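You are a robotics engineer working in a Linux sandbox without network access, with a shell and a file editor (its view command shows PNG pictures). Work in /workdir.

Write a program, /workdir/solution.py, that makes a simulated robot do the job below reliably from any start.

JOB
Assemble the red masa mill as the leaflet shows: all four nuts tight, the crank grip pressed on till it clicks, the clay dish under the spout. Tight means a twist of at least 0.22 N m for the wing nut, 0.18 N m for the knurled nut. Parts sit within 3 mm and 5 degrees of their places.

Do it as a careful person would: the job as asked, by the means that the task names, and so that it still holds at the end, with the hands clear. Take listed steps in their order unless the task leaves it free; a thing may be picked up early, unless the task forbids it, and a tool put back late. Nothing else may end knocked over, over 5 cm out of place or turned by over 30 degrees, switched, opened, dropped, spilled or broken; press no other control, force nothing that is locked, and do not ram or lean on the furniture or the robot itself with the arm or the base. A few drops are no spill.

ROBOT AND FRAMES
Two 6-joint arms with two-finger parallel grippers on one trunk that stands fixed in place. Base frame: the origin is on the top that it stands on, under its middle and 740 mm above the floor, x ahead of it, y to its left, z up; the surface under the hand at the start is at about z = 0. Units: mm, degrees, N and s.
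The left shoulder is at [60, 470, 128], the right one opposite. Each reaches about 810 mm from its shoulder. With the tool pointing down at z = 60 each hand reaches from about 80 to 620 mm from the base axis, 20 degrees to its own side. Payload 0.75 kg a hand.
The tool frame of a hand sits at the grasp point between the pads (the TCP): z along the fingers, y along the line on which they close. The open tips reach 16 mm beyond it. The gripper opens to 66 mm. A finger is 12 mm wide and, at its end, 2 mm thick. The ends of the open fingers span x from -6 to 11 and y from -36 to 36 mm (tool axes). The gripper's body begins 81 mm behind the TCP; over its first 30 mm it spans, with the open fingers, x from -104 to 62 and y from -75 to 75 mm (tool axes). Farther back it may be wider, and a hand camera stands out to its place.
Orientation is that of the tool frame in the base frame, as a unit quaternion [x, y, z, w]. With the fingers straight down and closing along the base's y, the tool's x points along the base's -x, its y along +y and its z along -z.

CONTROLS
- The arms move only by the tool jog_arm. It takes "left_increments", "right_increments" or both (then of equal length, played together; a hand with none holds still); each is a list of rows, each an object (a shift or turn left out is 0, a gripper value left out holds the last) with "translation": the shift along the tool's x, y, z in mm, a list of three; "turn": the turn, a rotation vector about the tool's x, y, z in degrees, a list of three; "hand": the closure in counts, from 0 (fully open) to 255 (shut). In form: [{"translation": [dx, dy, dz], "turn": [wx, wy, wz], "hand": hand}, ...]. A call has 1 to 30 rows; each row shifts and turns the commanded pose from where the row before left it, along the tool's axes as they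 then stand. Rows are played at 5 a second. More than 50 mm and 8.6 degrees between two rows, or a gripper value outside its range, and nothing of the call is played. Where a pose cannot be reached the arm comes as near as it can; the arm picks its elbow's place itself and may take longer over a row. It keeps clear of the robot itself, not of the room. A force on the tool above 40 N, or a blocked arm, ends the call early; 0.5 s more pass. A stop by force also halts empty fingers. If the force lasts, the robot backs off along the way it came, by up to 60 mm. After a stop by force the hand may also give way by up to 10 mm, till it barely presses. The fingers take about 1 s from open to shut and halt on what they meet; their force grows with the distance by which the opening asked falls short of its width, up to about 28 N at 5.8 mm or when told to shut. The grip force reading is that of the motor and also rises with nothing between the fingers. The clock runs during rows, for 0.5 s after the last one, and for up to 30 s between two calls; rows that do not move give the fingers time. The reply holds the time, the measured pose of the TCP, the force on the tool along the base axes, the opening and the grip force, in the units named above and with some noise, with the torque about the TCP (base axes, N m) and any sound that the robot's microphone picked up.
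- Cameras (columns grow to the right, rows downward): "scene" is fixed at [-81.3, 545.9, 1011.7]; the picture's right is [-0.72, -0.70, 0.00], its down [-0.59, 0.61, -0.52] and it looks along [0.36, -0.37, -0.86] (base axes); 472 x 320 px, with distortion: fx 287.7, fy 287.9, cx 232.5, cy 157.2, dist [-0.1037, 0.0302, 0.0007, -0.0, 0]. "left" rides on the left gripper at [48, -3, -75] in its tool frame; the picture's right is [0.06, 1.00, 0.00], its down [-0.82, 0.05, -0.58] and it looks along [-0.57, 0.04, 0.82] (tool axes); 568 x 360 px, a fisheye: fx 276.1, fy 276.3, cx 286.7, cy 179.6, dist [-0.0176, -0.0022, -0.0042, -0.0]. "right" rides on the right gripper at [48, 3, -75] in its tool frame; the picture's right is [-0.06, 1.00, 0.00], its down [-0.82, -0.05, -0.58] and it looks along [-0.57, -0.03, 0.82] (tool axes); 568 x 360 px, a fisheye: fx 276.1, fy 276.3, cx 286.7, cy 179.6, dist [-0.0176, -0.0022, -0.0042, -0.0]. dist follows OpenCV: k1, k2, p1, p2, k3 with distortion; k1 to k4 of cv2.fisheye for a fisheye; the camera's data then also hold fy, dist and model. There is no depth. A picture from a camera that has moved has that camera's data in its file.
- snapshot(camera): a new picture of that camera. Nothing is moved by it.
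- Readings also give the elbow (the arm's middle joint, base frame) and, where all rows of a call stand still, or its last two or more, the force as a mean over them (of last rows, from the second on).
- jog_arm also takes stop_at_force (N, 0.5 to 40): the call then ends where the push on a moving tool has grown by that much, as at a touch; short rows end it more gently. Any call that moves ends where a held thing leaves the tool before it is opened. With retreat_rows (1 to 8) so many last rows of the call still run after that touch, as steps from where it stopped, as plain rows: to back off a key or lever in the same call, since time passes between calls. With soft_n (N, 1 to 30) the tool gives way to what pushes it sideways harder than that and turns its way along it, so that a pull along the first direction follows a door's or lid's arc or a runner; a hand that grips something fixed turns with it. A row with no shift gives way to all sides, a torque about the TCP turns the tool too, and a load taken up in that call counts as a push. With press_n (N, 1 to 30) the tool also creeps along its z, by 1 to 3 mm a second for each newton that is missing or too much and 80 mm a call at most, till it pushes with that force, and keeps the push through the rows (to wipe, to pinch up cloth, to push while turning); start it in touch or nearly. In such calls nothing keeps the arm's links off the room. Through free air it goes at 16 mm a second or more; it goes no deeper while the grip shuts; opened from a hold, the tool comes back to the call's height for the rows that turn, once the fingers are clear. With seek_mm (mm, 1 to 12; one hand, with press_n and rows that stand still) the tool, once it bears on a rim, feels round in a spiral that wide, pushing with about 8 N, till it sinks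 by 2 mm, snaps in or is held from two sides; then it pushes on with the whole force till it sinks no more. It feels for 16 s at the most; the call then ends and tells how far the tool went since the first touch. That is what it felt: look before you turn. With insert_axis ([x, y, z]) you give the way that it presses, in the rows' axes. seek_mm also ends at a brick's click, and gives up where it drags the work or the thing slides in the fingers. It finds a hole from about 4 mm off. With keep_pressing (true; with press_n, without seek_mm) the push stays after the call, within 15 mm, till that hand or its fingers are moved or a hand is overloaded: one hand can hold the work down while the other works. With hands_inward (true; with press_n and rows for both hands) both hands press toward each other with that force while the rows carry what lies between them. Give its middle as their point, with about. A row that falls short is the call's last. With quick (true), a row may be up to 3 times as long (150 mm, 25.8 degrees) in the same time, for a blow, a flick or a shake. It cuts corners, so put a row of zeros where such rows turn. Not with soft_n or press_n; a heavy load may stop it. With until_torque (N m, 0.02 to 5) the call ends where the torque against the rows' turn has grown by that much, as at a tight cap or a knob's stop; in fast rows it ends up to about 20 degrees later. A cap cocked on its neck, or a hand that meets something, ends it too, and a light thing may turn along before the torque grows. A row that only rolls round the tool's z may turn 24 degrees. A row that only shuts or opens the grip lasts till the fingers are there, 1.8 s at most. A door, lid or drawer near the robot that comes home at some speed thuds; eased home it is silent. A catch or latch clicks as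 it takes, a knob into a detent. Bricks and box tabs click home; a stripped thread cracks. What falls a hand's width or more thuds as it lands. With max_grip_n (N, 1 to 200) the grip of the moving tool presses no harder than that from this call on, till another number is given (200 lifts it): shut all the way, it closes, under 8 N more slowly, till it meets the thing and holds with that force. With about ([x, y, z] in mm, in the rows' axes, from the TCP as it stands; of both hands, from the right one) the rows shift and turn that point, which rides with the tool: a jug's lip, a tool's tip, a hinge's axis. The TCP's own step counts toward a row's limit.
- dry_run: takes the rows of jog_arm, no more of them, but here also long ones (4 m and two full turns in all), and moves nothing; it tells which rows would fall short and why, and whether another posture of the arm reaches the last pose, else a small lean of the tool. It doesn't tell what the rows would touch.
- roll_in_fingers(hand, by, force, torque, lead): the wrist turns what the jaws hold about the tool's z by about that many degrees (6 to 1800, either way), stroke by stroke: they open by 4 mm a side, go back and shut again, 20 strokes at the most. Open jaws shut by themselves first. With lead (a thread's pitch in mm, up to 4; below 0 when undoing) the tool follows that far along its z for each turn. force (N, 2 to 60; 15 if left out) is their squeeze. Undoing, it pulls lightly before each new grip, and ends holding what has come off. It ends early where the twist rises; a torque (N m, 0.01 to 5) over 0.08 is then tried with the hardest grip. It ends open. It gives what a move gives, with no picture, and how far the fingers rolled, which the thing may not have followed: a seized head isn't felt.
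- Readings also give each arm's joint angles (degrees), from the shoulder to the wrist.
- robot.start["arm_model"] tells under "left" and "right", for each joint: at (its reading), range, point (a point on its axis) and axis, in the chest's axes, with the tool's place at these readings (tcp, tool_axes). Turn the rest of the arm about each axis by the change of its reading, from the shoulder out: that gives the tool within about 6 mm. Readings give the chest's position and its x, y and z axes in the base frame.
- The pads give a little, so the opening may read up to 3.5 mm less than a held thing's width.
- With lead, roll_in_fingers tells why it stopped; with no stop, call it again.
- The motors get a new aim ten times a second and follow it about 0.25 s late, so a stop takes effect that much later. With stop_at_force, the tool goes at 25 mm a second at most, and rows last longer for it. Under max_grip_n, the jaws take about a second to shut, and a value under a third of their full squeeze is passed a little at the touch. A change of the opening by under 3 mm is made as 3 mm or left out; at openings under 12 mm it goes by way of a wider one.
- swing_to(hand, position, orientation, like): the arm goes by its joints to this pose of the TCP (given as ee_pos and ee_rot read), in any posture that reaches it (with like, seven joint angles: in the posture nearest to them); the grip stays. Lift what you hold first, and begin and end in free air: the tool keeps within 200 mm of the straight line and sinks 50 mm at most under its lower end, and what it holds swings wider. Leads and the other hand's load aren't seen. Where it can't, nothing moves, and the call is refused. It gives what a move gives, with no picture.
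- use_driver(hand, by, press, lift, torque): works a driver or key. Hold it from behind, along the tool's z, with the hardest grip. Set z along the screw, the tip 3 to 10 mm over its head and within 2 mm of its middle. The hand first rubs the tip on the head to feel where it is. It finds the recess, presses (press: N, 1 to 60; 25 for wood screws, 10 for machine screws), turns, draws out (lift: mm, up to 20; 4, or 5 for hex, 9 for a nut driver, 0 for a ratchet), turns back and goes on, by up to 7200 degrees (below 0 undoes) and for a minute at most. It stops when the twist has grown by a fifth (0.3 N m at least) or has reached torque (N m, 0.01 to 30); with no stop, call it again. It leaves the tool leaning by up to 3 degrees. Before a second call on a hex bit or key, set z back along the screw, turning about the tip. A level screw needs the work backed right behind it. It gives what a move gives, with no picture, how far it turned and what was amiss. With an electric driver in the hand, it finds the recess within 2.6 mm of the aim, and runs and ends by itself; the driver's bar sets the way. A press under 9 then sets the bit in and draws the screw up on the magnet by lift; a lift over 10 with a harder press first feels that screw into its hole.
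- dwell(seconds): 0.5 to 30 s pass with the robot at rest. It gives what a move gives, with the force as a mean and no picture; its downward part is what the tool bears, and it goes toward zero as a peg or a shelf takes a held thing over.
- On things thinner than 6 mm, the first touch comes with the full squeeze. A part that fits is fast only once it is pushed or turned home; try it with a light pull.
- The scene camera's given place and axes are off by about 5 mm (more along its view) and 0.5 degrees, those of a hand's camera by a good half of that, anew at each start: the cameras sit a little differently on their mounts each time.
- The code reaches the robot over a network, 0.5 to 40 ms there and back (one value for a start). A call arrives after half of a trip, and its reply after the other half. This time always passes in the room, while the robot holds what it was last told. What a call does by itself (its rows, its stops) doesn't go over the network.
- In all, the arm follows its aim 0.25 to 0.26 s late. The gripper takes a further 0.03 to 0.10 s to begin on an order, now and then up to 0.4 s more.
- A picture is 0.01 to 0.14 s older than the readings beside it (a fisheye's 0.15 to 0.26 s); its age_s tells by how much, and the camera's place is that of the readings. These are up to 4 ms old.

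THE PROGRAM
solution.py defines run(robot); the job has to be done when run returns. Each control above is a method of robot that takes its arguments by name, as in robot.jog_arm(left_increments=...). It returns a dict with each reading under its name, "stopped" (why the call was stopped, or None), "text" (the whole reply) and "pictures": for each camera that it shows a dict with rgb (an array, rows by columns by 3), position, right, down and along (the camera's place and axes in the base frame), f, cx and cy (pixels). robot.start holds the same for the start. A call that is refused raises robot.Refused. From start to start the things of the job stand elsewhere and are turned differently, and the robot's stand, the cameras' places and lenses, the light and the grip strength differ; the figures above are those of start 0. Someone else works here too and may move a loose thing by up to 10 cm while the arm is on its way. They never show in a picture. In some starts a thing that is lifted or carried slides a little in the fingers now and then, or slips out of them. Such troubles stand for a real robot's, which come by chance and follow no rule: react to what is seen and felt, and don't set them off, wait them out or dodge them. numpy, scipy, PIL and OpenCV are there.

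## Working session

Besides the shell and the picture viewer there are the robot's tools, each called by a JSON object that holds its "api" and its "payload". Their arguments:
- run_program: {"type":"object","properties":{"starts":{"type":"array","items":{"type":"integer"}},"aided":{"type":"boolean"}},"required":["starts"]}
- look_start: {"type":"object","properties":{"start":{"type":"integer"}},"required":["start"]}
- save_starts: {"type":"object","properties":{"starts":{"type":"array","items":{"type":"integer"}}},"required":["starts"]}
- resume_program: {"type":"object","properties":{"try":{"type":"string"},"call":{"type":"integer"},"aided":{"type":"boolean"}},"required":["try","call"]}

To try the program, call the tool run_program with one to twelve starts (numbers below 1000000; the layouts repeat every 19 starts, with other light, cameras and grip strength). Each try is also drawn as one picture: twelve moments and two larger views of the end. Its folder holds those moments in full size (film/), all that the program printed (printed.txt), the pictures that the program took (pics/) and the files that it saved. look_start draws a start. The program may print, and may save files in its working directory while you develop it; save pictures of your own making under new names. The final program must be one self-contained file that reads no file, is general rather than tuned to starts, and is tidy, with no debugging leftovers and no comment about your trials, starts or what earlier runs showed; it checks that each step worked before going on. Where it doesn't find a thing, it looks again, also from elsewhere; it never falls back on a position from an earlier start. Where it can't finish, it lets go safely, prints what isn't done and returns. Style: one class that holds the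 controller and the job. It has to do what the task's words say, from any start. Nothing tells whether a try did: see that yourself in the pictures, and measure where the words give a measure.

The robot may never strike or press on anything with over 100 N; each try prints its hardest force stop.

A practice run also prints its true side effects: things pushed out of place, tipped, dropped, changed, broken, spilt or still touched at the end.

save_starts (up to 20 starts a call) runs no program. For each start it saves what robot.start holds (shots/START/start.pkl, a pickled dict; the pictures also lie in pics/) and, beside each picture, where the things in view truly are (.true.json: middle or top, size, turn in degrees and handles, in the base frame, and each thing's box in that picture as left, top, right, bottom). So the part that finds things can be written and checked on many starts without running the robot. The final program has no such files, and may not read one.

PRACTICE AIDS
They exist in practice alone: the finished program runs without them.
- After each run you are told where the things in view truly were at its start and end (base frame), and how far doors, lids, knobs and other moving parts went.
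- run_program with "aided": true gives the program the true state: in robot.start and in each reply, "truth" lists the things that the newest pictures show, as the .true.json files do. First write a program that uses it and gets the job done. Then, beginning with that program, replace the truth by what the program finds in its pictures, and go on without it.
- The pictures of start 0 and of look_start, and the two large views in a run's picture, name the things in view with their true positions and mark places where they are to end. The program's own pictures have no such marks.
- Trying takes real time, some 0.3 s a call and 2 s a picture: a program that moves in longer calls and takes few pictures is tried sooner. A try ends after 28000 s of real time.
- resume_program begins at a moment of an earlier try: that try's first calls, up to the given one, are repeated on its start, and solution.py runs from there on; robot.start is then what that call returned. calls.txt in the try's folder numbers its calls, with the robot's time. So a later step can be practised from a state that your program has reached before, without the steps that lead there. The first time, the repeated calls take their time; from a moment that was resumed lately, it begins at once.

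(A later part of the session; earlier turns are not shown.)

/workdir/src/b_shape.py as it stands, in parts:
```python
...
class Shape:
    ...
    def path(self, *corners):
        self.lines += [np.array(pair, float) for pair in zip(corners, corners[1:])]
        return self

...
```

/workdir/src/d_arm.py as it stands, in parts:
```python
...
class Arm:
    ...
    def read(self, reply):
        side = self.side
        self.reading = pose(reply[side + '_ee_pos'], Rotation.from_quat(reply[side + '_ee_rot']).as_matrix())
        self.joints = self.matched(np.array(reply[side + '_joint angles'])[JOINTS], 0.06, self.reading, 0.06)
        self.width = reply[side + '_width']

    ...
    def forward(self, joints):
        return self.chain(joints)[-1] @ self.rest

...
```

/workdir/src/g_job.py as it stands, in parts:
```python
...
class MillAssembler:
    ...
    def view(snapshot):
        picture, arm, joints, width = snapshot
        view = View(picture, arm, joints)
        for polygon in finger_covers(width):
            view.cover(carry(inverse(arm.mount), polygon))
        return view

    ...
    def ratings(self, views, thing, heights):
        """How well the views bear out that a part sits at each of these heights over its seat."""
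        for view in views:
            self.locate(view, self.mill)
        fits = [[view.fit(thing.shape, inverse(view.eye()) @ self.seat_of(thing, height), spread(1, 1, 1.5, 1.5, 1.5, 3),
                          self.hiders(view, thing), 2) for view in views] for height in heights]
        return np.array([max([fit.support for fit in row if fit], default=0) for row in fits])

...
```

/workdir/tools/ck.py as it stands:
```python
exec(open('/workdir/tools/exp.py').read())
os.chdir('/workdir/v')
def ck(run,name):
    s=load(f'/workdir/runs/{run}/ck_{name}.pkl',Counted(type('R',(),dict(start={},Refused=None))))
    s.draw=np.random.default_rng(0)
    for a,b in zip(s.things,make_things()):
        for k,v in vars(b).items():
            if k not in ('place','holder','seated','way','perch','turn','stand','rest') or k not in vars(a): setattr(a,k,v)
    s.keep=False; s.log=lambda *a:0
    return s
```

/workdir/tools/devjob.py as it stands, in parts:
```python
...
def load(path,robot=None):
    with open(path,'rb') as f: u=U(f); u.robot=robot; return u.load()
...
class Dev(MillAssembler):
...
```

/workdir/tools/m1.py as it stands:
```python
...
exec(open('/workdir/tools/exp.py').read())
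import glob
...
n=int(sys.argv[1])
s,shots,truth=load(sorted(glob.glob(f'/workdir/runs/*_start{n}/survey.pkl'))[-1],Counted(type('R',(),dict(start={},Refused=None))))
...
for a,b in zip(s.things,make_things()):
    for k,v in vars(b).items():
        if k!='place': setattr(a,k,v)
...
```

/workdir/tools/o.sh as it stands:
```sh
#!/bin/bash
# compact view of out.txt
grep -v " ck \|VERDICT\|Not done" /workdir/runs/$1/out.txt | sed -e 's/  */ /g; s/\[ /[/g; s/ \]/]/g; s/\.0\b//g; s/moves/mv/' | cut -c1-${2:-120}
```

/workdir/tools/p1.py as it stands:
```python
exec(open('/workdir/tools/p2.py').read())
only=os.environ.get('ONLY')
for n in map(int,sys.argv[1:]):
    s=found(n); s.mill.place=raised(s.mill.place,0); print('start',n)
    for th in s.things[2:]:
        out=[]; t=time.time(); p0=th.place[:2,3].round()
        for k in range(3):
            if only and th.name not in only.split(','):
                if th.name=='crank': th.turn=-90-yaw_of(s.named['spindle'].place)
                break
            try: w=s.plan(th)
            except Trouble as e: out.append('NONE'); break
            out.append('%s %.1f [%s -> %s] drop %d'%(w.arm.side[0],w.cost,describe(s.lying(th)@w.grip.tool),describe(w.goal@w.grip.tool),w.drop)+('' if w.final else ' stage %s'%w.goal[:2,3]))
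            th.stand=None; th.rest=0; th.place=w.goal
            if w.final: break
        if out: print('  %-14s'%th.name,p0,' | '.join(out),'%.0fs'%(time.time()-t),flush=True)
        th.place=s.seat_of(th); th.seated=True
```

```bash
cd /workdir; tools/o.sh 057_start3 150
```

```text
[0 123s] bronze bush [175. 49.] l 2.1 10@-150 -> 10@-14 drop 0 
[0 123s] RECOVER {} [(29.7, None), (66, None)]
[4 128s] FIND bronze bush
Trouble: the bronze bush is nowhere to be seen
[29 168s] RECOVER {'put_back': False} [(65.7, None), (66, None)]
[33 177s] FIND bronze bush
Trouble: the bronze bush is nowhere to be seen
[57 214s] RECOVER {'put_back': True} [(65.7, None), (66, None)]
[61 226s] FIND bronze bush
Trouble: the bronze bush is nowhere to be seen
[85 264s] RECOVER {'put_back': False} [(65.7, None), (66, None)]
[89 274s] FIND bronze bush
Trouble: the bronze bush is nowhere to be seen
[113 312s] RECOVER {'put_back': True} [(65.7, None), (66, None)]
[117 320s] FIND bronze bush
Trouble: the bronze bush is nowhere to be seen
[141 358s] RECOVER {'giving_up': True} [(65.7, None), (66, None)]
Trouble: no hand can bring the wiper to its place
[145 367s] RECOVER {'put_back': False} [(65.7, None), (66, None)]
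Trouble: no hand can bring the wiper to its place
[149 375s] RECOVER {'put_back': True} [(65.7, None), (66, None)]
Trouble: no hand can bring the wiper to its place
[153 382s] RECOVER {'put_back': False} [(65.7, None), (66, None)]
Trouble: no hand can bring the wiper to its place
[157 392s] RECOVER {'put_back': True} [(65.7, None), (66, None)]
Trouble: no hand can bring the wiper to its place
```

```bash
cd /workdir
cat > tools/d5.py <<'EOF'
exec(open('/workdir/tools/ck.py').read())
import glob
IDX={2:2,3:3,4:4,5:5,6:6,7:7,8:8,9:9,10:10,11:11,21:12,22:13,23:14,24:15,25:16,26:17,28:18,30:19}
def pics(run):
    out=[]
    for f in sorted(glob.glob(f'/workdir/runs/{run}/pics/*.json')):
        if 'scene' in f or 'true' in f: continue
        out.append((f,json.load(open(f))))
    return out
for run in sys.argv[1:]:
    PP=pics(run); res=[]
    for k,i in IDX.items():
        if not os.path.exists(f'/workdir/runs/{run}/ck_{k:02d}.pkl'): continue
        s=ck(run,'%02d'%k); th=s.things[i]
        if not th.seated: continue
        views=[]
        for a in s.arms:
            eye=a.forward(a.joints)@a.given_mount
            c=[(np.linalg.norm(eye[:3,3]-p['position']),-j,f,p) for j,(f,p) in enumerate(PP) if a.side in f.split('/')[-1]]
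            d,_,f,p=min(c,key=lambda e:(round(e[0]*2),e[1])); p=dict(p,rgb=cv2.imread(f[:-5]+'.png')[:,:,::-1])
            views.append(s.view((p,a,a.joints,a.width)))
        hs=np.arange(th.perch,max(th.perch,th.way.drop)+13,6); t=time.time()
        r=MillAssembler.ratings(s,views,th,hs)
        res.append('%s %s%s'%(th.name[:6],' '.join('%d'%(x*100) for x in r),'' if r[0]>max(.3,r.max()-.1) else ' <<<<'))
    print(run,' | '.join(res),flush=True)
EOF
(python3 tools/d5.py 051_start{0,1,2,5} > v/d5a.txt 2>&1 &); python3 tools/d5.py 051_start{6,7,9,10}; cat v/d5a.txt; ls runs/04[1-9]*/ck_* | tr '\n' ' '
```

```text
051_start6 bronze 78 77 42 | spindl 61 62 43 | wiper 56 55 29 27 25 | grindi 79 77 45 | worm 53 55 8 | gasket 92 92 89 27 | upper  54 54 40 | wing n 54 56 30
051_start7 bronze 78 77 75 | spindl 58 57 43 | wiper 54 48 24 26 25 | grindi 70 69 43 | worm 74 70 12 | gasket 88 84 86 31
051_start9 bronze 79 80 68 | spindl 67 63 50 | wiper 64 59 27 28 28 20 16 | grindi 69 70 69 | worm 57 57 11 | gasket 88 88 88 52 | upper  53 55 48 | wing n 54 56 38 | wing n 37 36 22
051_start10 bronze 78 78 57 | spindl 65 66 51 | wiper 58 54 26 28 27 | grindi 81 81 46 | worm 77 75 25 | gasket 94 95 93 47 | upper  59 59 37 | wing n 55 56 26
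051_start0 bronze 79 77 69 | spindl 61 57 44 | wiper 46 44 26 25 23 | grindi 77 77 45 | worm 62 59 20 | gasket 88 88 85 37 | upper  52 54 27 | wing n 63 62 35
051_start1 bronze 67 66 60 | spindl 68 67 51 | wiper 60 59 56 | grindi 73 71 45 | worm 59 54 14 | gasket 91 90 86 43 | upper  56 55 38 | wing n 63 61 56 | wing n 56 47 31 | wing n 54 55 33
051_start2 bronze 75 73 36 | spindl 62 57 46 | wiper 57 56 33 27 26 22 14 | grindi 72 71 47 | worm 75 63 13 | gasket 92 91 88 48 | upper  54 55 34 | wing n 57 56 41 | wing n 39 32 18 | wing n 67 61 50
runs/041_start4/ck_bridge.pkl runs/041_start4/ck_hopper.pkl runs/041_start4/ck_nylon_bush.pkl runs/042_start4/ck_crank.pkl runs/042_start4/ck_knurled_nut.pkl runs/042_start4/ck_washer.pkl runs/043_start4/ck_held.pkl runs/043_start4/ck_knurled_tight.pkl runs/044_start4/ck_grip_over.pkl runs/044_start4/ck_knurled_tight.pkl runs/045_start4/ck_grip_on.pkl runs/046_start4/ck_over_top.pkl runs/047_start4/ck_27.pkl runs/047_start4/ck_28.pkl runs/047_start4/ck_29.pkl runs/047_start4/ck_30.pkl runs/048_start4/ck_29.pkl runs/048_start4/ck_30.pkl runs/049_start4/ck_29.pkl runs/049_start4/ck_30.pkl 
```

```bash
cd /workdir; (timeout 500 python3 tools/p1.py 11 13 15 17 > v/p1a.txt 2>&1 &) ; grep -n "fit .* mill\|wing nut" runs/051_start1/log.txt | sed -n '/wing nut/,$p' | sed -e 's/  */ /g' | cut -c1-120 | sed -n 1,60p | awk 'NR>8' | head -40
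```

```text
105:[43 78s] fit 39 r wing nut OK sup 0.47 n 54 sur 0.6 d [-0.3 -0.1 -0.4 -0. 0. -0.1] dist 384
111:[61 144s] fit 60 l mill OK sup 0.63 n 543 sur 1.6 d [ 0.2 -0.7 -0.1 0.3 -0.1 0.1] dist 194
112:[61 144s] fit 61 r mill OK sup 0.52 n 675 sur 1.9 d [0.3 2.3 0.2 0. 0.2 0.1] dist 326
115:[64 146s] fit 63 l mill OK sup 0.62 n 503 sur 0.9 d [ 0.2 0.2 -0.3 0.3 -0.1 0.1] dist 186
116:[64 146s] fit 64 r mill OK sup 0.53 n 659 sur 0.5 d [ 0.2 0.8 -0.6 -0.1 0.2 -0. ] dist 325
131:[90 190s] fit 89 r mill OK sup 0.64 n 455 sur 3.7 d [ 1.4 2.5 1.3 0.3 0.2 -0.2] dist 199
132:[90 190s] fit 90 l mill OK sup 0.57 n 469 sur 0.9 d [ 1.1 -0.5 -1.6 0.2 0. 0.1] dist 357
135:[98 197s] fit 97 r mill OK sup 0.66 n 440 sur 1.2 d [ 0.4 -0. 0. 0. 0. -0.2] dist 195
136:[98 197s] fit 98 l mill OK sup 0.55 n 479 sur 1.5 d [ 0.8 -0.1 -1.1 0.1 0. 0.1] dist 356
152:[127 242s] fit 126 l mill OK sup 0.68 n 280 sur 1.6 d [ 0.7 -0.5 -0.5 -0. 0.1 0.2] dist 363
153:[127 242s] fit 127 r mill OK sup 0.40 n 528 sur 1.2 d [-0.7 0.2 0.2 -0. 0. 0.3] dist 354
158:[130 245s] fit 129 l mill OK sup 0.66 n 327 sur 1.0 d [ 0.3 -0.1 0.2 -0. 0. 0.1] dist 321
159:[130 245s] fit 130 r mill OK sup 0.47 n 487 sur 1.0 d [ 0.6 0.3 -0.2 -0.1 0.1 0.1] dist 354
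166:[141 256s] fit 140 l mill OK sup 0.62 n 486 sur 1.1 d [ 0.3 0. -0.2 0. 0.1 0.1] dist 258
167:[141 256s] fit 141 r mill OK sup 0.49 n 411 sur 1.0 d [ 0.4 0. -0.2 -0. 0.1 0.1] dist 354
189:[166 300s] fit 165 l mill OK sup 0.46 n 73 sur 1.0 d [ 0.9 -0.2 -0.1 -0. -0. -0. ] dist 355
190:[166 300s] fit 166 r mill OK sup 0.56 n 499 sur 0.4 d [ 0.1 1.1 -0.7 -0.1 0. 0. ] dist 356
197:[172 307s] fit 171 l mill OK sup 0.53 n 145 sur 0.6 d [ 0.1 -0.2 0. 0. 0. 0.1] dist 329
198:[172 307s] fit 172 r mill OK sup 0.61 n 444 sur 0.9 d [-0.4 0.6 -0.6 -0.1 0.1 0.2] dist 356
205:[184 319s] fit 183 l mill OK sup 0.60 n 296 sur 1.7 d [ 0.7 0.2 -0.5 0. 0.1 0.1] dist 267
206:[184 319s] fit 184 r mill OK sup 0.57 n 374 sur 0.6 d [-0.3 0.6 -0.5 -0. 0.1 0.1] dist 355
227:[218 367s] fit 217 l mill OK sup 0.56 n 85 sur 1.8 d [ 1.5 0.8 -1. 0. -0.1 0.1] dist 317
228:[218 367s] fit 218 r mill OK sup 0.57 n 439 sur 1.0 d [ 0.5 1.5 -0.2 0.1 -0.2 -0. ] dist 334
233:[222 371s] fit 221 l mill OK sup 0.63 n 235 sur 1.0 d [ 0.7 -0.8 -0.8 -0.2 0. 0.1] dist 277
234:[222 371s] fit 222 r mill OK sup 0.57 n 401 sur 0.6 d [-0.3 0.4 -0.5 -0.1 0.1 -0.1] dist 334
241:[234 383s] fit 233 l mill OK sup 0.72 n 453 sur 1.4 d [ 0.6 -0.3 -0.5 -0.1 0. 0.3] dist 217
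242:[234 383s] fit 234 r mill OK sup 0.56 n 370 sur 0.3 d [-0.1 0.3 -0.3 -0. 0. -0.1] dist 332
261:[265 436s] fit 264 l mill OK sup 0.63 n 378 sur 0.7 d [ 0.2 -0.5 -0.1 -0.1 0.1 0.1] dist 361
262:[265 436s] fit 265 r mill OK sup 0.56 n 568 sur 1.4 d [-0.3 2.1 0.1 0.1 0.2 0. ] dist 333
285:[295 486s] fit 294 l mill OK sup 0.84 n 15 sur 1.2 d [ 1.1 -0.5 0.3 -0. -0.1 -0. ] dist 356
286:[295 486s] fit 295 r mill OK sup 0.47 n 484 sur 1.0 d [ 0.4 1.2 -0.1 -0. 0.1 -0.2] dist 344
289:[303 496s] fit 302 l mill OK sup 0.70 n 100 sur 2.8 d [ 0.9 0.6 0. -0. 0.2 0.2] dist 259
290:[303 496s] fit 303 r mill OK sup 0.51 n 235 sur 0.6 d [ 0.2 0.2 0.1 -0. 0. -0. ] dist 343
295:[318 509s] fit 317 l mill OK sup 0.71 n 106 sur 0.5 d [-0. 0.2 -0. -0. 0.1 -0. ] dist 237
296:[318 509s] fit 318 r mill OK sup 0.52 n 185 sur 0.4 d [ 0.2 0.2 0. -0. 0. 0. ] dist 343
309:[329 519s] # wing nut [169. 26.] l 5.8 20@-168 -> 20@-30 drop 0.0 
310:[333 530s] fit 333 l wing nut OK sup 0.63 n 129 sur 0.5 d [-0. -1.5 -0.7 0.1 -0. -0.3] dist 148
311:[340 538s] fit 340 l wing nut OK sup 0.58 n 157 sur 0.5 d [-0.8 -0.4 -0. -0.2 -0.1 0.8] dist 106
313:[345 551s] fit 344 l mill OK sup 0.58 n 125 sur 1.6 d [ 1. -0.2 -0.5 -0. -0. 0.2] dist 209
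314:[345 551s] fit 345 r mill OK sup 0.45 n 153 sur 1.1 d [ 0.5 0.7 0.7 0.1 -0. -0. ] dist 330
```

```bash
cd /workdir; timeout 500 python3 tools/p1.py 12 14 16 18 > v/p1b.txt 2>&1; sleep 20; cat v/p1a.txt v/p1b.txt | awk '/NONE|start|Error|Trace|line/ || $0 ~ /\|/ {print}' | cut -c1-150
```

```text
start 11
  crank          [484. -41.] r 11.0 [0@74 -> 0@-0] drop 0 stage [240.   0.] | l 4.0 [20@180 -> 20@-63] drop 0 17s
start 13
  crank          [440. -84.] r 9.2 [0@75 -> 0@90] drop 0 stage [240.   0.] | l 3.3 [20@-90 -> 20@-62] drop 0 16s
start 15
  bridge         [ 499. -255.] r 8.6 [0@83 -> 0@150] drop 0 stage [220. -20.] | l 3.7 [-10@150 -> -10@-91] drop 0 3s
  crank          [ 434. -121.] r 11.7 [0@84 -> 0@120] drop 0 stage [220. -20.] | l 5.8 [20@-60 -> 20@-63] drop 0 22s
start 17
  crank          [417. -85.] r 11.9 [20@86 -> 20@120] drop 0 stage [220.   0.] | l 4.2 [10@-60 -> 10@-62] drop 0 15s
start 12
  crank          [470. -77.] r 10.1 [0@56 -> 0@120] drop 0 stage [240. -40.] | l 4.1 [10@-60 -> 10@-62] drop 0 31s
start 14
  crank          [ 425. -103.] r 9.8 [10@89 -> 10@120] drop 0 stage [220.   0.] | l 3.3 [20@-60 -> 20@-62] drop 0 22s
start 16
  crank          [405. -87.] r 11.7 [0@-84 -> 0@-150] drop 0 stage [220. -40.] | l 3.6 [20@-150 -> 20@-62] drop 0 15s
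start 18
```

```bash
cd /workdir; sleep 30; cat v/p1b.txt | tail -20 | cut -c1-140; pgrep -f p1.py; cat > solution.py <<'EOF'
exec(open('/workdir/tools/exp.py').read(),globals())
@quiet
def run(robot,box):
    s=box['s']=Dev(robot); s.run()
EOF
cat tools/m1.py | head -20; free -m; df -h /workdir | tail -1
```

```text
[0 0s] wing nut [281. -58.] l 2.3 0@-173 -> 0@-105 drop 0.0 
  wing nut       [281. -58.] l 2.3 [0@-173 -> 0@-105] drop 0 1s
[0 0s] wing nut [ 362. -106.] r 5.9 10@32 -> 10@45 drop 0.0 
  wing nut       [ 362. -106.] r 5.9 [10@32 -> 10@45] drop 0 1s
[0 0s] hopper [447. 579.] l 0.5 34@105 -> 34@-30 drop 0.0 
  hopper         [447. 579.] l 0.5 [34@105 -> 34@-30] drop 0 1s
[0 0s] bridge [ 546. -222.] r 10.7 45@85 -> 45@60 drop 0.0 
  bridge         [ 546. -222.] r 10.7 [45@85 -> 45@60] drop 0 1s
[0 0s] nylon bush [ 247. -223.] l 5.4 45@-90 -> 45@-47 drop 0.0 
  nylon bush     [ 247. -223.] l 5.4 [45@-90 -> 45@-47] drop 0 1s
[0 0s] crank [474.  27.] r 13.0 40@59 -> 40@58 drop 0.0 
  crank          [474.  27.] r 13.0 [40@59 -> 40@58] drop 0 9s
[0 0s] washer [ 146. -151.] r 10.1 40@150 -> 40@73 drop 4.0 
  washer         [ 146. -151.] r 10.1 [40@150 -> 40@73] drop 4 2s
[0 0s] knurled nut [288.  -7.] l 2.7 20@-15 -> 20@-47 drop 0.0 
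  knurled nut    [288.  -7.] l 2.7 [20@-15 -> 20@-47] drop 0 1s
[0 0s] crank grip [ 417. -100.] r 7.2 40@105 -> 40@58 drop 0.0 
  crank grip     [ 417. -100.] r 7.2 [40@105 -> 40@58] drop 0 2s
[0 0s] dish [ 327. -332.] r 5.0 26@-54 -> 26@111 drop 0.0 
  dish           [ 327. -332.] r 5.0 [26@-54 -> 26@111] drop 0 1s
import resource
exec(open('/workdir/tools/exp.py').read())
import glob
print('import',rss())
n=int(sys.argv[1])
s,shots,truth=load(sorted(glob.glob(f'/workdir/runs/*_start{n}/survey.pkl'))[-1],Counted(type('R',(),dict(start={},Refused=None))))
s.keep=False; os.chdir('/workdir/v')
for a,b in zip(s.things,make_things()):
    for k,v in vars(b).items():
        if k!='place': setattr(a,k,v)
print('load',rss(),len(shots)); t=time.time()
print([x.name for x in s.search(shots,[t for t in s.things if t.name in TELLING],*TABLE)])
print('search',rss(),time.time()-t)
for th in s.things[1:]: print(th.name,th.place[:3,3].round(1),round(yaw_of(th.place)),end='; ')
               total        used        free      shared  buff/cache   available
Mem:            3984         351        3338          13         523        3633
Swap:              0           0           0
/dev/vda        252G  3.7G   78G   5% /
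```

{"api": "run_program", "payload": {"starts": [11,12,13,14,15,16,17,18,20,24], "aided": true}}

```text
start 11: the program ran to its end; ended at 1139 s after 637 calls; force stops 0; side effects: none; picture: runs/058_start11/film.png
truly, at the start (base frame, mm): bronze bush middle [324.0, -49.0, 11.0], turned -120.0 degrees; mill spindle middle [153.0, -261.0, 98.0], turned -71.0 degrees; masa wiper middle [187.0, 143.0, 9.0], turned -75.0 degrees; grinding plate middle [274.0, 327.0, 12.0], turned -76.0 degrees; corn hopper middle [448.0, 536.0, 35.0], turned -97.0 degrees; feed worm middle [289.0, -127.0, 17.0], turned -117.0 degrees; ring gasket middle [264.0, 503.0, 16.0], turned -89.0 degrees; upper plate middle [452.0, 352.0, 15.0], turned -90.0 degrees; bearing bridge middle [578.0, -126.0, 7.0], turned -74.0 degrees; nylon bush middle [206.0, -92.0, 12.0], turned -63.0 degrees; mill crank middle [473.0, -90.0, 15.0], turned -106.0 degrees; crank washer middle [137.0, -214.0, 39.0], turned -71.0 degrees; clay dish middle [322.0, -325.0, 19.0], turned -109.0 degrees; wing nut middle [266.0, -40.0, 10.0], turned -25.0 degrees; wing nut middle [227.0, 31.0, 10.0], turned 4.0 degrees; wing nut middle [243.0, -190.0, 10.0], turned 12.0 degrees
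truly, at the end (base frame, mm): mill spindle middle [396.0, 88.0, 140.0], turned 118.0 degrees; corn hopper middle [448.0, 536.0, 35.0], turned -97.0 degrees; feed worm middle [396.0, 88.0, 122.0], turned -62.0 degrees; upper plate middle [389.0, 80.0, 109.0], turned 150.0 degrees; bearing bridge middle [578.0, -126.0, 7.0], turned -74.0 degrees; nylon bush middle [206.0, -92.0, 12.0], turned -63.0 degrees; mill crank middle [473.0, -90.0, 15.0], turned -106.0 degrees; crank washer middle [136.0, -214.0, 39.0], turned -71.0 degrees; clay dish middle [322.0, -325.0, 19.0], turned -109.0 degrees; wing nut middle [352.0, 165.0, 113.0], turned -162.0 degrees; wing nut middle [482.0, 90.0, 113.0], turned -125.0 degrees; wing nut middle [352.0, 15.0, 114.0], turned -11.0 degrees; knurled nut middle [317.0, 24.0, 9.0], turned -100.0 degrees; crank grip middle [370.0, -112.0, 21.0], turned -124.0 degrees; gasket rest middle [264.0, 503.0, 7.0], turned -90.0 degrees; spindle block middle [145.0, -240.0, 19.0], turned -71.0 degrees
5 troubles; Not done: tightening the wing nuts; fitting the hopper; fitting the bridge; fitting the nylon bush; fitting th / VERDICT [('corn hopper', [448.0, 536.0, 35.0], 0.0, 0, -97.0), ('bearing bridge', [578.0, -126.0, 7.0], 0.0, 0 /

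start 12: the program ran to its end; ended at 2048 s after 1177 calls; force stops 1, the hardest at 43 N; side effects: none; picture: runs/058_start12/film.png
truly, at the start (base frame, mm): bronze bush middle [303.0, -48.0, 11.0], turned -70.0 degrees; mill spindle middle [134.0, -230.0, 98.0], turned -76.0 degrees; masa wiper middle [288.0, 165.0, 9.0], turned -20.0 degrees; grinding plate middle [213.0, 318.0, 12.0], turned -103.0 degrees; corn hopper middle [450.0, 555.0, 35.0], turned -97.0 degrees; feed worm middle [357.0, -198.0, 17.0], turned -67.0 degrees; ring gasket middle [246.0, 504.0, 16.0], turned -67.0 degrees; upper plate middle [449.0, 368.0, 15.0], turned -92.0 degrees; bearing bridge middle [623.0, -120.0, 7.0], turned -64.0 degrees; nylon bush middle [224.0, -209.0, 12.0], turned -72.0 degrees; mill crank middle [444.0, -120.0, 15.0], turned -125.0 degrees; crank washer middle [122.0, -181.0, 39.0], turned -76.0 degrees; clay dish middle [282.0, -309.0, 19.0], turned -97.0 degrees; wing nut middle [279.0, -118.0, 10.0], turned -31.0 degrees; wing nut middle [166.0, 53.0, 10.0], turned 14.0 degrees; wing nut middle [167.0, -77.0, 10.0], turned 40.0 degrees
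truly, at the end (base frame, mm): mill spindle middle [395.0, 89.0, 140.0], turned 119.0 degrees; corn hopper middle [395.0, 91.0, 139.0], turned 128.0 degrees; feed worm middle [395.0, 90.0, 122.0], turned 29.0 degrees; upper plate middle [389.0, 80.0, 109.0], turned 150.0 degrees; bearing bridge middle [395.0, 90.0, 187.0], turned -90.0 degrees; mill crank middle [422.0, 40.0, 215.0], turned -61.0 degrees; crank washer middle [395.0, 88.0, 221.0], turned 172.0 degrees; clay dish middle [282.0, -309.0, 19.0], turned -97.0 degrees; wing nut middle [351.0, 165.0, 113.0], turned -104.0 degrees; wing nut middle [351.0, 15.0, 113.0], turned 132.0 degrees; knurled nut middle [399.0, 167.0, 207.0], turned -177.0 degrees; crank grip middle [461.0, 14.0, 21.0], turned -103.0 degrees; gasket rest middle [245.0, 505.0, 7.0], turned -67.0 degrees; spindle block middle [129.0, -209.0, 19.0], turned -76.0 degrees; leaflet middle [644.0, 350.0, 133.0], turned -90.0 degrees
6 troubles; Not done: fitting the knurled nut; tightening the knurled nut; fitting the crank grip; pressing the crank grip / VERDICT [('mill crank', [422.0, 40.0, 215.0], 193.0, 6, -61.0), ('crank washer', [395.0, 88.0, 221.0], 218.0,  /

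start 13: the program ran to its end; ended at 2039 s after 1212 calls; force stops 0; side effects: none; picture: runs/058_start13/film.png
truly, at the start (base frame, mm): bronze bush middle [308.0, -51.0, 11.0], turned -95.0 degrees; mill spindle middle [275.0, -332.0, 98.0], turned -99.0 degrees; masa wiper middle [279.0, 124.0, 9.0], turned -38.0 degrees; grinding plate middle [219.0, 329.0, 12.0], turned -104.0 degrees; corn hopper middle [466.0, 563.0, 35.0], turned -93.0 degrees; feed worm middle [301.0, -136.0, 17.0], turned -51.0 degrees; ring gasket middle [248.0, 499.0, 16.0], turned -71.0 degrees; upper plate middle [446.0, 357.0, 15.0], turned -89.0 degrees; bearing bridge middle [573.0, -85.0, 7.0], turned -65.0 degrees; nylon bush middle [204.0, -206.0, 12.0], turned -86.0 degrees; mill crank middle [425.0, -138.0, 15.0], turned -106.0 degrees; crank washer middle [283.0, -283.0, 39.0], turned -99.0 degrees; clay dish middle [402.0, -338.0, 19.0], turned -101.0 degrees; wing nut middle [156.0, 79.0, 10.0], turned 12.0 degrees; wing nut middle [193.0, -24.0, 10.0], turned 1.0 degrees; wing nut middle [204.0, -88.0, 10.0], turned 16.0 degrees
truly, at the end (base frame, mm): mill spindle middle [395.0, 90.0, 140.0], turned -5.0 degrees; corn hopper middle [395.0, 90.0, 139.0], turned 144.0 degrees; feed worm middle [395.0, 90.0, 122.0], turned -6.0 degrees; upper plate middle [389.0, 80.0, 109.0], turned 150.0 degrees; bearing bridge middle [396.0, 90.0, 187.0], turned -90.0 degrees; nylon bush middle [396.0, 89.0, 192.0], turned -17.0 degrees; mill crank middle [396.0, 34.0, 218.0], turned -90.0 degrees; crank washer middle [395.0, 88.0, 220.0], turned -55.0 degrees; clay dish middle [273.0, 92.0, 19.0], turned 63.0 degrees; wing nut middle [482.0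, 90.0, 113.0], turned -1.0 degrees; wing nut middle [352.0, 165.0, 113.0], turned -106.0 degrees; wing nut middle [352.0, 15.0, 113.0], turned 115.0 degrees; knurled nut middle [396.0, 88.0, 230.0], turned -154.0 degrees; crank grip middle [396.0, -22.0, 231.0], turned -79.0 degrees; spindle block middle [278.0, -311.0, 19.0], turned -99.0 degrees; gasket rest middle [248.0, 499.0, 7.0], turned -71.0 degrees
1 troubles; The mill is assembled. / VERDICT [] /

start 14: the program ran to its end; ended at 1442 s after 830 calls; force stops 0; side effects: none; picture: runs/058_start14/film.png
truly, at the start (base frame, mm): bronze bush middle [309.0, -49.0, 11.0], turned -80.0 degrees; mill spindle middle [158.0, -283.0, 98.0], turned -123.0 degrees; masa wiper middle [237.0, 141.0, 9.0], turned -48.0 degrees; grinding plate middle [256.0, 327.0, 12.0], turned -78.0 degrees; corn hopper middle [440.0, 547.0, 35.0], turned -93.0 degrees; feed worm middle [288.0, -122.0, 17.0], turned -92.0 degrees; ring gasket middle [249.0, 507.0, 16.0], turned -91.0 degrees; upper plate middle [452.0, 352.0, 15.0], turned -90.0 degrees; bearing bridge middle [502.0, -215.0, 7.0], turned -84.0 degrees; nylon bush middle [369.0, -231.0, 12.0], turned -106.0 degrees; mill crank middle [421.0, -156.0, 15.0], turned -92.0 degrees; crank washer middle [185.0, -241.0, 39.0], turned -123.0 degrees; clay dish middle [303.0, -331.0, 19.0], turned -98.0 degrees; wing nut middle [166.0, 28.0, 10.0], turned -31.0 degrees; wing nut middle [194.0, -64.0, 10.0], turned 9.0 degrees; wing nut middle [213.0, -172.0, 10.0], turned 31.0 degrees
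truly, at the end (base frame, mm): mill spindle middle [395.0, 90.0, 140.0], turned 117.0 degrees; corn hopper middle [431.0, 262.0, 45.0], turned -170.0 degrees; feed worm middle [395.0, 90.0, 122.0], turned 25.0 degrees; upper plate middle [388.0, 79.0, 109.0], turned 150.0 degrees; bearing bridge middle [502.0, -215.0, 7.0], turned -84.0 degrees; nylon bush middle [369.0, -231.0, 12.0], turned -106.0 degrees; mill crank middle [421.0, -156.0, 15.0], turned -92.0 degrees; crank washer middle [186.0, -241.0, 39.0], turned -123.0 degrees; clay dish middle [303.0, -331.0, 19.0], turned -98.0 degrees; wing nut middle [351.0, 15.0, 113.0], turned 29.0 degrees; wing nut middle [351.0, 165.0, 113.0], turned -90.0 degrees; wing nut middle [482.0, 90.0, 113.0], turned -94.0 degrees; knurled nut middle [300.0, 16.0, 9.0], turned -71.0 degrees; crank grip middle [362.0, -115.0, 21.0], turned -110.0 degrees; gasket rest middle [250.0, 507.0, 7.0], turned -92.0 degrees; spindle block middle [170.0, -264.0, 19.0], turned -123.0 degrees
5 troubles; Not done: fitting the hopper; fitting the bridge; fitting the nylon bush; fitting the crank; fitting the washe / VERDICT [('corn hopper', [431.0, 262.0, 45.0], -48.0, 60, -170.0), ('bearing bridge', [502.0, -215.0, 7.0], 0. /

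start 15: the program ran to its end; ended at 1926 s after 1155 calls; force stops 0; side effects: none; picture: runs/058_start15/film.png
truly, at the start (base frame, mm): bronze bush middle [302.0, -47.0, 11.0], turned -94.0 degrees; mill spindle middle [146.0, -285.0, 98.0], turned -108.0 degrees; masa wiper middle [262.0, 131.0, 9.0], turned -42.0 degrees; grinding plate middle [260.0, 313.0, 12.0], turned -84.0 degrees; corn hopper middle [442.0, 556.0, 35.0], turned -106.0 degrees; feed worm middle [302.0, -121.0, 17.0], turned -79.0 degrees; ring gasket middle [247.0, 478.0, 16.0], turned -104.0 degrees; upper plate middle [448.0, 337.0, 15.0], turned -92.0 degrees; bearing bridge middle [498.0, -251.0, 7.0], turned -96.0 degrees; nylon bush middle [221.0, -92.0, 12.0], turned -119.0 degrees; mill crank middle [425.0, -172.0, 15.0], turned -96.0 degrees; crank washer middle [161.0, -237.0, 39.0], turned -108.0 degrees; clay dish middle [392.0, -329.0, 19.0], turned -86.0 degrees; wing nut middle [196.0, 11.0, 10.0], turned -36.0 degrees; wing nut middle [161.0, -57.0, 10.0], turned 17.0 degrees; wing nut middle [233.0, -45.0, 10.0], turned -11.0 degrees
truly, at the end (base frame, mm): mill spindle middle [395.0, 90.0, 140.0], turned 84.0 degrees; corn hopper middle [395.0, 90.0, 139.0], turned 134.0 degrees; upper plate middle [388.0, 80.0, 109.0], turned 150.0 degrees; bearing bridge middle [395.0, 90.0, 187.0], turned 90.0 degrees; nylon bush middle [396.0, 89.0, 192.0], turned -89.0 degrees; mill crank middle [397.0, 34.0, 218.0], turned -89.0 degrees; crank washer middle [396.0, 89.0, 220.0], turned 144.0 degrees; clay dish middle [273.0, 91.0, 19.0], turned 75.0 degrees; wing nut middle [351.0, 15.0, 113.0], turned -151.0 degrees; wing nut middle [351.0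, 165.0, 113.0], turned 128.0 degrees; wing nut middle [482.0, 90.0, 113.0], turned -18.0 degrees; knurled nut middle [396.0, 89.0, 230.0], turned 121.0 degrees; crank grip middle [398.0, -21.0, 231.0], turned -152.0 degrees; gasket rest middle [247.0, 478.0, 7.0], turned -104.0 degrees; spindle block middle [152.0, -264.0, 19.0], turned -108.0 degrees; leaflet middle [644.0, 350.0, 133.0], turned -90.0 degrees
2 troubles; The mill is assembled. / VERDICT [] /

start 16: the program ran to its end; ended at 1858 s after 1088 calls; force stops 0; side effects: none; picture: runs/058_start16/film.png
truly, at the start (base frame, mm): bronze bush middle [215.0, 37.0, 11.0], turned -87.0 degrees; mill spindle middle [180.0, -281.0, 98.0], turned -106.0 degrees; masa wiper middle [267.0, 148.0, 9.0], turned -37.0 degrees; grinding plate middle [288.0, 317.0, 12.0], turned -99.0 degrees; corn hopper middle [461.0, 548.0, 35.0], turned -92.0 degrees; feed worm middle [276.0, -126.0, 17.0], turned -87.0 degrees; ring gasket middle [256.0, 509.0, 16.0], turned -102.0 degrees; upper plate middle [452.0, 352.0, 15.0], turned -90.0 degrees; bearing bridge middle [496.0, -124.0, 7.0], turned -87.0 degrees; nylon bush middle [350.0, -215.0, 12.0], turned -98.0 degrees; mill crank middle [416.0, -145.0, 15.0], turned -85.0 degrees; crank washer middle [194.0, -232.0, 39.0], turned -106.0 degrees; clay dish middle [332.0, -334.0, 19.0], turned -126.0 degrees; wing nut middle [199.0, -42.0, 10.0], turned -18.0 degrees; wing nut middle [131.0, 42.0, 10.0], turned 16.0 degrees; wing nut middle [156.0, -85.0, 10.0], turned 18.0 degrees
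truly, at the end (base frame, mm): mill spindle middle [395.0, 89.0, 140.0], turned 85.0 degrees; corn hopper middle [395.0, 90.0, 139.0], turned 145.0 degrees; feed worm middle [395.0, 90.0, 122.0], turned -5.0 degrees; upper plate middle [388.0, 79.0, 109.0], turned 150.0 degrees; bearing bridge middle [395.0, 90.0, 187.0], turned -90.0 degrees; nylon bush middle [396.0, 89.0, 192.0], turned -88.0 degrees; mill crank middle [397.0, 34.0, 218.0], turned -89.0 degrees; crank washer middle [395.0, 88.0, 220.0], turned 114.0 degrees; clay dish middle [275.0, 92.0, 19.0], turned 37.0 degrees; wing nut middle [351.0, 165.0, 113.0], turned -117.0 degrees; wing nut middle [482.0, 90.0, 113.0], turned -61.0 degrees; wing nut middle [351.0, 15.0, 113.0], turned 91.0 degrees; knurled nut middle [396.0, 88.0, 229.0], turned -36.0 degrees; crank grip middle [398.0, -22.0, 231.0], turned -81.0 degrees; gasket rest middle [256.0, 509.0, 7.0], turned -102.0 degrees; spindle block middle [187.0, -259.0, 19.0], turned -105.0 degrees
0 troubles; The mill is assembled. / VERDICT [] /

start 17: the program ran to its end; ended at 2088 s after 1265 calls; force stops 1, the hardest at 45 N; side effects: none; picture: runs/058_start17/film.png
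truly, at the start (base frame, mm): bronze bush middle [290.0, -53.0, 11.0], turned -82.0 degrees; mill spindle middle [212.0, -279.0, 98.0], turned -116.0 degrees; masa wiper middle [258.0, 132.0, 9.0], turned -51.0 degrees; grinding plate middle [250.0, 320.0, 12.0], turned -109.0 degrees; corn hopper middle [437.0, 550.0, 35.0], turned -74.0 degrees; feed worm middle [277.0, -122.0, 17.0], turned -84.0 degrees; ring gasket middle [257.0, 478.0, 16.0], turned -88.0 degrees; upper plate middle [446.0, 360.0, 15.0], turned -89.0 degrees; bearing bridge middle [504.0, -246.0, 7.0], turned -103.0 degrees; nylon bush middle [192.0, -146.0, 12.0], turned -121.0 degrees; mill crank middle [415.0, -139.0, 15.0], turned -94.0 degrees; crank washer middle [234.0, -234.0, 39.0], turned -116.0 degrees; clay dish middle [361.0, -341.0, 19.0], turned -84.0 degrees; wing nut middle [171.0, 1.0, 10.0], turned -38.0 degrees; wing nut middle [225.0, -93.0, 10.0], turned -40.0 degrees; wing nut middle [118.0, -112.0, 10.0], turned 30.0 degrees
truly, at the end (base frame, mm): mill spindle middle [395.0, 89.0, 140.0], turned 84.0 degrees; corn hopper middle [395.0, 90.0, 139.0], turned 149.0 degrees; feed worm middle [395.0, 90.0, 122.0], turned -6.0 degrees; upper plate middle [389.0, 79.0, 109.0], turned 150.0 degrees; bearing bridge middle [395.0, 90.0, 187.0], turned -90.0 degrees; nylon bush middle [396.0, 89.0, 192.0], turned -54.0 degrees; mill crank middle [395.0, 34.0, 218.0], turned -90.0 degrees; crank washer middle [395.0, 88.0, 220.0], turned 123.0 degrees; clay dish middle [274.0, 90.0, 19.0], turned 76.0 degrees; wing nut middle [352.0, 15.0, 114.0], turned -163.0 degrees; wing nut middle [351.0, 165.0, 114.0], turned -66.0 degrees; knurled nut middle [396.0, 88.0, 229.0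], turned 2.0 degrees; crank grip middle [395.0, -22.0, 231.0], turned -76.0 degrees; gasket rest middle [257.0, 477.0, 7.0], turned -89.0 degrees; spindle block middle [222.0, -260.0, 19.0], turned -116.0 degrees; leaflet middle [644.0, 350.0, 133.0], turned -90.0 degrees
2 troubles; The mill is assembled. / VERDICT [] /

start 18: the program ran to its end; ended at 1899 s after 1146 calls; force stops 0; side effects: none; picture: runs/058_start18/film.png
truly, at the start (base frame, mm): bronze bush middle [340.0, -48.0, 11.0], turned -89.0 degrees; mill spindle middle [130.0, -199.0, 98.0], turned -109.0 degrees; masa wiper middle [213.0, 135.0, 9.0], turned -64.0 degrees; grinding plate middle [247.0, 320.0, 12.0], turned -76.0 degrees; corn hopper middle [447.0, 578.0, 35.0], turned -106.0 degrees; feed worm middle [167.0, -12.0, 17.0], turned -66.0 degrees; ring gasket middle [248.0, 512.0, 16.0], turned -79.0 degrees; upper plate middle [452.0, 352.0, 15.0], turned -90.0 degrees; bearing bridge middle [545.0, -223.0, 7.0], turned -65.0 degrees; nylon bush middle [247.0, -222.0, 12.0], turned -88.0 degrees; mill crank middle [501.0, -22.0, 15.0], turned -60.0 degrees; crank washer middle [146.0, -151.0, 39.0], turned -109.0 degrees; clay dish middle [328.0, -333.0, 19.0], turned -76.0 degrees; wing nut middle [281.0, -57.0, 10.0], turned -1.0 degrees; wing nut middle [202.0, -80.0, 10.0], turned -15.0 degrees; wing nut middle [363.0, -106.0, 10.0], turned 20.0 degrees
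truly, at the end (base frame, mm): mill spindle middle [395.0, 89.0, 140.0], turned 84.0 degrees; corn hopper middle [394.0, 91.0, 139.0], turned 117.0 degrees; feed worm middle [395.0, 90.0, 122.0], turned 84.0 degrees; upper plate middle [388.0, 80.0, 109.0], turned 150.0 degrees; bearing bridge middle [395.0, 90.0, 187.0], turned -90.0 degrees; nylon bush middle [395.0, 89.0, 192.0], turned -54.0 degrees; mill crank middle [396.0, 34.0, 218.0], turned -90.0 degrees; crank washer middle [395.0, 88.0, 220.0], turned -138.0 degrees; clay dish middle [275.0, 89.0, 19.0], turned 87.0 degrees; wing nut middle [351.0, 165.0, 113.0], turned -105.0 degrees; wing nut middle [351.0, 15.0, 113.0], turned -102.0 degrees; knurled nut middle [395.0, 88.0, 229.0], turned 87.0 degrees; crank grip middle [396.0, -22.0, 231.0], turned -122.0 degrees; gasket rest middle [248.0, 511.0, 7.0], turned -79.0 degrees; leaflet middle [644.0, 350.0, 133.0], turned -90.0 degrees; spindle block middle [137.0, -178.0, 19.0], turned -109.0 degrees
1 troubles; The mill is assembled. / VERDICT [] /

start 20: the program ran to its end; ended at 1831 s after 1082 calls; force stops 0; side effects: none; picture: runs/058_start20/film.png
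truly, at the start (base frame, mm): bronze bush middle [348.0, -57.0, 11.0], turned -98.0 degrees; mill spindle middle [179.0, -323.0, 98.0], turned -108.0 degrees; masa wiper middle [190.0, 135.0, 9.0], turned -28.0 degrees; grinding plate middle [281.0, 318.0, 12.0], turned -100.0 degrees; corn hopper middle [462.0, 576.0, 35.0], turned -96.0 degrees; feed worm middle [364.0, -190.0, 17.0], turned -98.0 degrees; ring gasket middle [241.0, 506.0, 16.0], turned -72.0 degrees; upper plate middle [452.0, 352.0, 15.0], turned -90.0 degrees; bearing bridge middle [606.0, -150.0, 7.0], turned -78.0 degrees; nylon bush middle [305.0, -182.0, 12.0], turned -116.0 degrees; mill crank middle [505.0, -107.0, 15.0], turned -69.0 degrees; crank washer middle [194.0, -275.0, 39.0], turned -108.0 degrees; clay dish middle [375.0, -312.0, 19.0], turned -109.0 degrees; wing nut middle [175.0, 27.0, 10.0], turned 12.0 degrees; wing nut middle [157.0, -39.0, 10.0], turned 11.0 degrees; wing nut middle [253.0, -128.0, 10.0], turned 31.0 degrees
truly, at the end (base frame, mm): mill spindle middle [395.0, 89.0, 140.0], turned 84.0 degrees; corn hopper middle [395.0, 89.0, 139.0], turned 141.0 degrees; feed worm middle [395.0, 90.0, 122.0], turned -97.0 degrees; upper plate middle [389.0, 79.0, 109.0], turned 150.0 degrees; bearing bridge middle [395.0, 90.0, 187.0], turned -90.0 degrees; nylon bush middle [395.0, 89.0, 192.0], turned -90.0 degrees; mill crank middle [395.0, 33.0, 218.0], turned -90.0 degrees; crank washer middle [396.0, 88.0, 220.0], turned 140.0 degrees; clay dish middle [276.0, 88.0, 19.0], turned 56.0 degrees; wing nut middle [352.0, 15.0, 113.0], turned 91.0 degrees; wing nut middle [352.0, 165.0, 113.0], turned 118.0 degrees; knurled nut middle [395.0, 88.0, 230.0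], turned 129.0 degrees; crank grip middle [395.0, -22.0, 231.0], turned -118.0 degrees; gasket rest middle [244.0, 507.0, 7.0], turned -76.0 degrees; spindle block middle [186.0, -301.0, 19.0], turned -108.0 degrees; leaflet middle [644.0, 350.0, 133.0], turned -90.0 degrees
0 troubles; The mill is assembled. / VERDICT [] /

start 24: the program ran to its end; ended at 1531 s after 738 calls; force stops 0; side effects: none; picture: runs/058_start24/film.png
truly, at the start (base frame, mm): bronze bush middle [336.0, -58.0, 11.0], turned -87.0 degrees; mill spindle middle [224.0, -331.0, 98.0], turned -121.0 degrees; masa wiper middle [238.0, 162.0, 9.0], turned -33.0 degrees; grinding plate middle [220.0, 318.0, 12.0], turned -105.0 degrees; corn hopper middle [454.0, 546.0, 35.0], turned -82.0 degrees; feed worm middle [367.0, -200.0, 17.0], turned -85.0 degrees; ring gasket middle [257.0, 490.0, 16.0], turned -100.0 degrees; upper plate middle [452.0, 352.0, 15.0], turned -90.0 degrees; bearing bridge middle [556.0, -201.0, 7.0], turned -103.0 degrees; nylon bush middle [260.0, -176.0, 12.0], turned -96.0 degrees; mill crank middle [442.0, -125.0, 15.0], turned -94.0 degrees; crank washer middle [250.0, -288.0, 39.0], turned -121.0 degrees; clay dish middle [394.0, -305.0, 19.0], turned -114.0 degrees; wing nut middle [345.0, -108.0, 10.0], turned -35.0 degrees; wing nut middle [141.0, -27.0, 10.0], turned -20.0 degrees; wing nut middle [204.0, -179.0, 10.0], turned 0.0 degrees
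truly, at the end (base frame, mm): mill spindle middle [396.0, 89.0, 140.0], turned 119.0 degrees; corn hopper middle [454.0, 546.0, 35.0], turned -82.0 degrees; feed worm middle [397.0, 90.0, 122.0], turned -61.0 degrees; upper plate middle [389.0, 79.0, 109.0], turned 151.0 degrees; bearing bridge middle [556.0, -201.0, 7.0], turned -103.0 degrees; nylon bush middle [260.0, -176.0, 12.0], turned -96.0 degrees; mill crank middle [442.0, -125.0, 15.0], turned -94.0 degrees; crank washer middle [250.0, -288.0, 39.0], turned -121.0 degrees; clay dish middle [394.0, -305.0, 19.0], turned -114.0 degrees; wing nut middle [345.0, -108.0, 10.0], turned -35.0 degrees; wing nut middle [511.0, -151.0, 7.0], turned 45.0 degrees; wing nut middle [204.0, -179.0, 10.0], turned 0.0 degrees; knurled nut middle [281.0, -19.0, 9.0], turned -59.0 degrees; crank grip middle [464.0, 1.0, 21.0], turned -114.0 degrees; spindle block middle [235.0, -312.0, 19.0], turned -121.0 degrees; gasket rest middle [257.0, 489.0, 7.0], turned -100.0 degrees
5 troubles; Not done: fitting the wing nut; tightening the wing nuts; fitting the hopper; fitting the bridge; fitting the  / VERDICT [('corn hopper', [454.0, 546.0, 35.0], 0.0, 0, -82.0), ('bearing bridge', [556.0, -201.0, 7.0], 0.0, 0 /
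```

```bash
cd /workdir; for n in 11 12 13 14 15 17 18 24; do echo "== $n"; grep -B2 -A1 "Trouble" runs/058_start$n/out.txt | grep -v " ck " | sed -e 's/  */ /g; s/\[ /[/g; s/ \]/]/g; s/\.0\b//g' | cut -c1-170 | uniq | head -22; done
```

```text
== 11
[610 1077s] twist 0.86
Trouble: there is no room to turn the wing nut
[613 1080s] RECOVER {'put_back': False} [(42.3, None), (21.3, None)]
Trouble: there is no room to turn the wing nut
[617 1089s] RECOVER {'put_back': True} [(52.4, None), (31.4, None)]
Trouble: there is no room to turn the wing nut
[621 1100s] RECOVER {'put_back': False} [(62.2, None), (41.2, None)]
Trouble: there is no room to turn the wing nut
[625 1111s] RECOVER {'put_back': True} [(66.1, None), (51.2, None)]
Trouble: there is no room to turn the wing nut
== 12
[541 970s] twist 0.62
Trouble: the left hand met something as it turned
[563 1018s] RECOVER {'put_back': False} [(9.5, None), (66, None)]
--
[1055 1873s] ratings [8 6 8]
[1057 1877s] ratings [25 28 13]
Trouble: the knurled nut does not show on its seat
[1057 1877s] RECOVER {'put_back': False} [(65.9, None), (66, None)]
[1061 1880s] FIND knurled nut
Trouble: the knurled nut is nowhere to be seen
[1085 1916s] RECOVER {'put_back': True} [(65.9, None), (66, None)]
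[1089 1921s] FIND knurled nut
Trouble: the knurled nut is nowhere to be seen
[1113 1958s] RECOVER {'put_back': False} [(65.9, None), (66, None)]
[1117 1963s] FIND knurled nut
Trouble: the knurled nut is nowhere to be seen
[1141 1999s] RECOVER {'put_back': True} [(65.9, None), (66, None)]
[1145 2004s] FIND knurled nut
Trouble: the knurled nut is nowhere to be seen
== 13
[661 1159s] twist 0.53
Trouble: a wing nut does not get tight
[704 1259s] RECOVER {'put_back': False} [(42, None), (65.8, None)]
== 14
[697 1242s] hopper [443. 547.] l 0.5 34@105 -> 34@-30 drop 0 
[708 1264s] SOUND jog_arm heard: thud ['heard']
Trouble: the left arm stopped: stopped in row 15 (left hand): the held thing left the tool; the commanded pose is now the measured one
[709 1265s] RECOVER {'put_back': False} [(0, 'hopper'), (66, None)]
[713 1268s] FIND hopper
Trouble: the hopper is nowhere to be seen
[738 1307s] RECOVER {'put_back': True} [(66, None), (66, None)]
[742 1312s] FIND hopper
Trouble: the hopper is nowhere to be seen
[766 1350s] RECOVER {'put_back': False} [(66, None), (66, None)]
[770 1354s] FIND hopper
Trouble: the hopper is nowhere to be seen
[794 1392s] RECOVER {'put_back': True} [(66, None), (66, None)]
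[798 1396s] FIND hopper
Trouble: the hopper is nowhere to be seen
== 15
[96 189s] wiper [269. 130.] l 6.5 -40@-87 -> -40@-17 drop 0 
[107 220s] SOUND jog_arm heard: thud ['heard']
Trouble: the left arm stopped: stopped in row 28 (left hand): the held thing left the tool; the commanded pose is now the measured one
[108 221s] RECOVER {'put_back': False} [(0, 'wiper'), (21.6, None)]
--
[138 264s] wiper [190. 144.] l 11.2 35@-150 -> 35@-17 drop 24 
[147 285s] SOUND jog_arm heard: thud ['heard']
Trouble: the left arm stopped: stopped in row 13 (left hand): the held thing left the tool; the commanded pose is now the measured one
[148 285s] RECOVER {'put_back': True} [(0, 'wiper'), (65.6, None)]
== 17
[343 558s] wing nut [221. -92.] l 8.3 10@-174 -> 10@0 drop 0 
Trouble: the wing nut does not show in the hand
[359 585s] RECOVER {'put_back': False} [(13, 'wing nut'), (66, None)]
--
[643 1122s] twist 0.44
[660 1144s] twist 0.42
Trouble: the left hand met something as it turned
[676 1168s] RECOVER {'put_back': False} [(11.8, None), (66, None)]
== 18
[399 658s] wing nut [362. -106.] l 7.1 30@-13 -> 30@-30 drop 0 
Trouble: the left arm cannot reach along its way
[417 686s] RECOVER {'put_back': False} [(12.4, 'wing nut'), (65.8, None)]
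== 24
[367 607s] ratings [7 2 2]
[369 611s] ratings [16 7 7]
Trouble: the wing nut does not show on its seat
[369 611s] RECOVER {'put_back': False} [(65.8, None), (65.9, None)]
--
[473 790s] FIND wing nut
[478 798s] found [525.2 -150.8 0.] yaw 175.6 tilt 0
Trouble: the wing nut does not stay where it is seen
[478 798s] RECOVER {'put_back': True} [(65.8, None), (65.7, None)]
--
[557 1044s] FIND wing nut
[562 1054s] found [525.2 -150.8 0.] yaw 175.6 tilt 0
Trouble: the wing nut does not stay where it is seen
[562 1054s] RECOVER {'put_back': False} [(65.8, None), (65.7, None)]
--
[641 1253s] FIND wing nut
[646 1260s] found [525.2 -150.8 0.] yaw 175.6 tilt 0
Trouble: the wing nut does not stay where it is seen
[646 1260s] RECOVER {'put_back': True} [(65.8, None), (65.7, None)]
--
[725 1517s] FIND wing nut
[730 1524s] found [525.2 -150.8 0.] yaw 175.6 tilt 0
```

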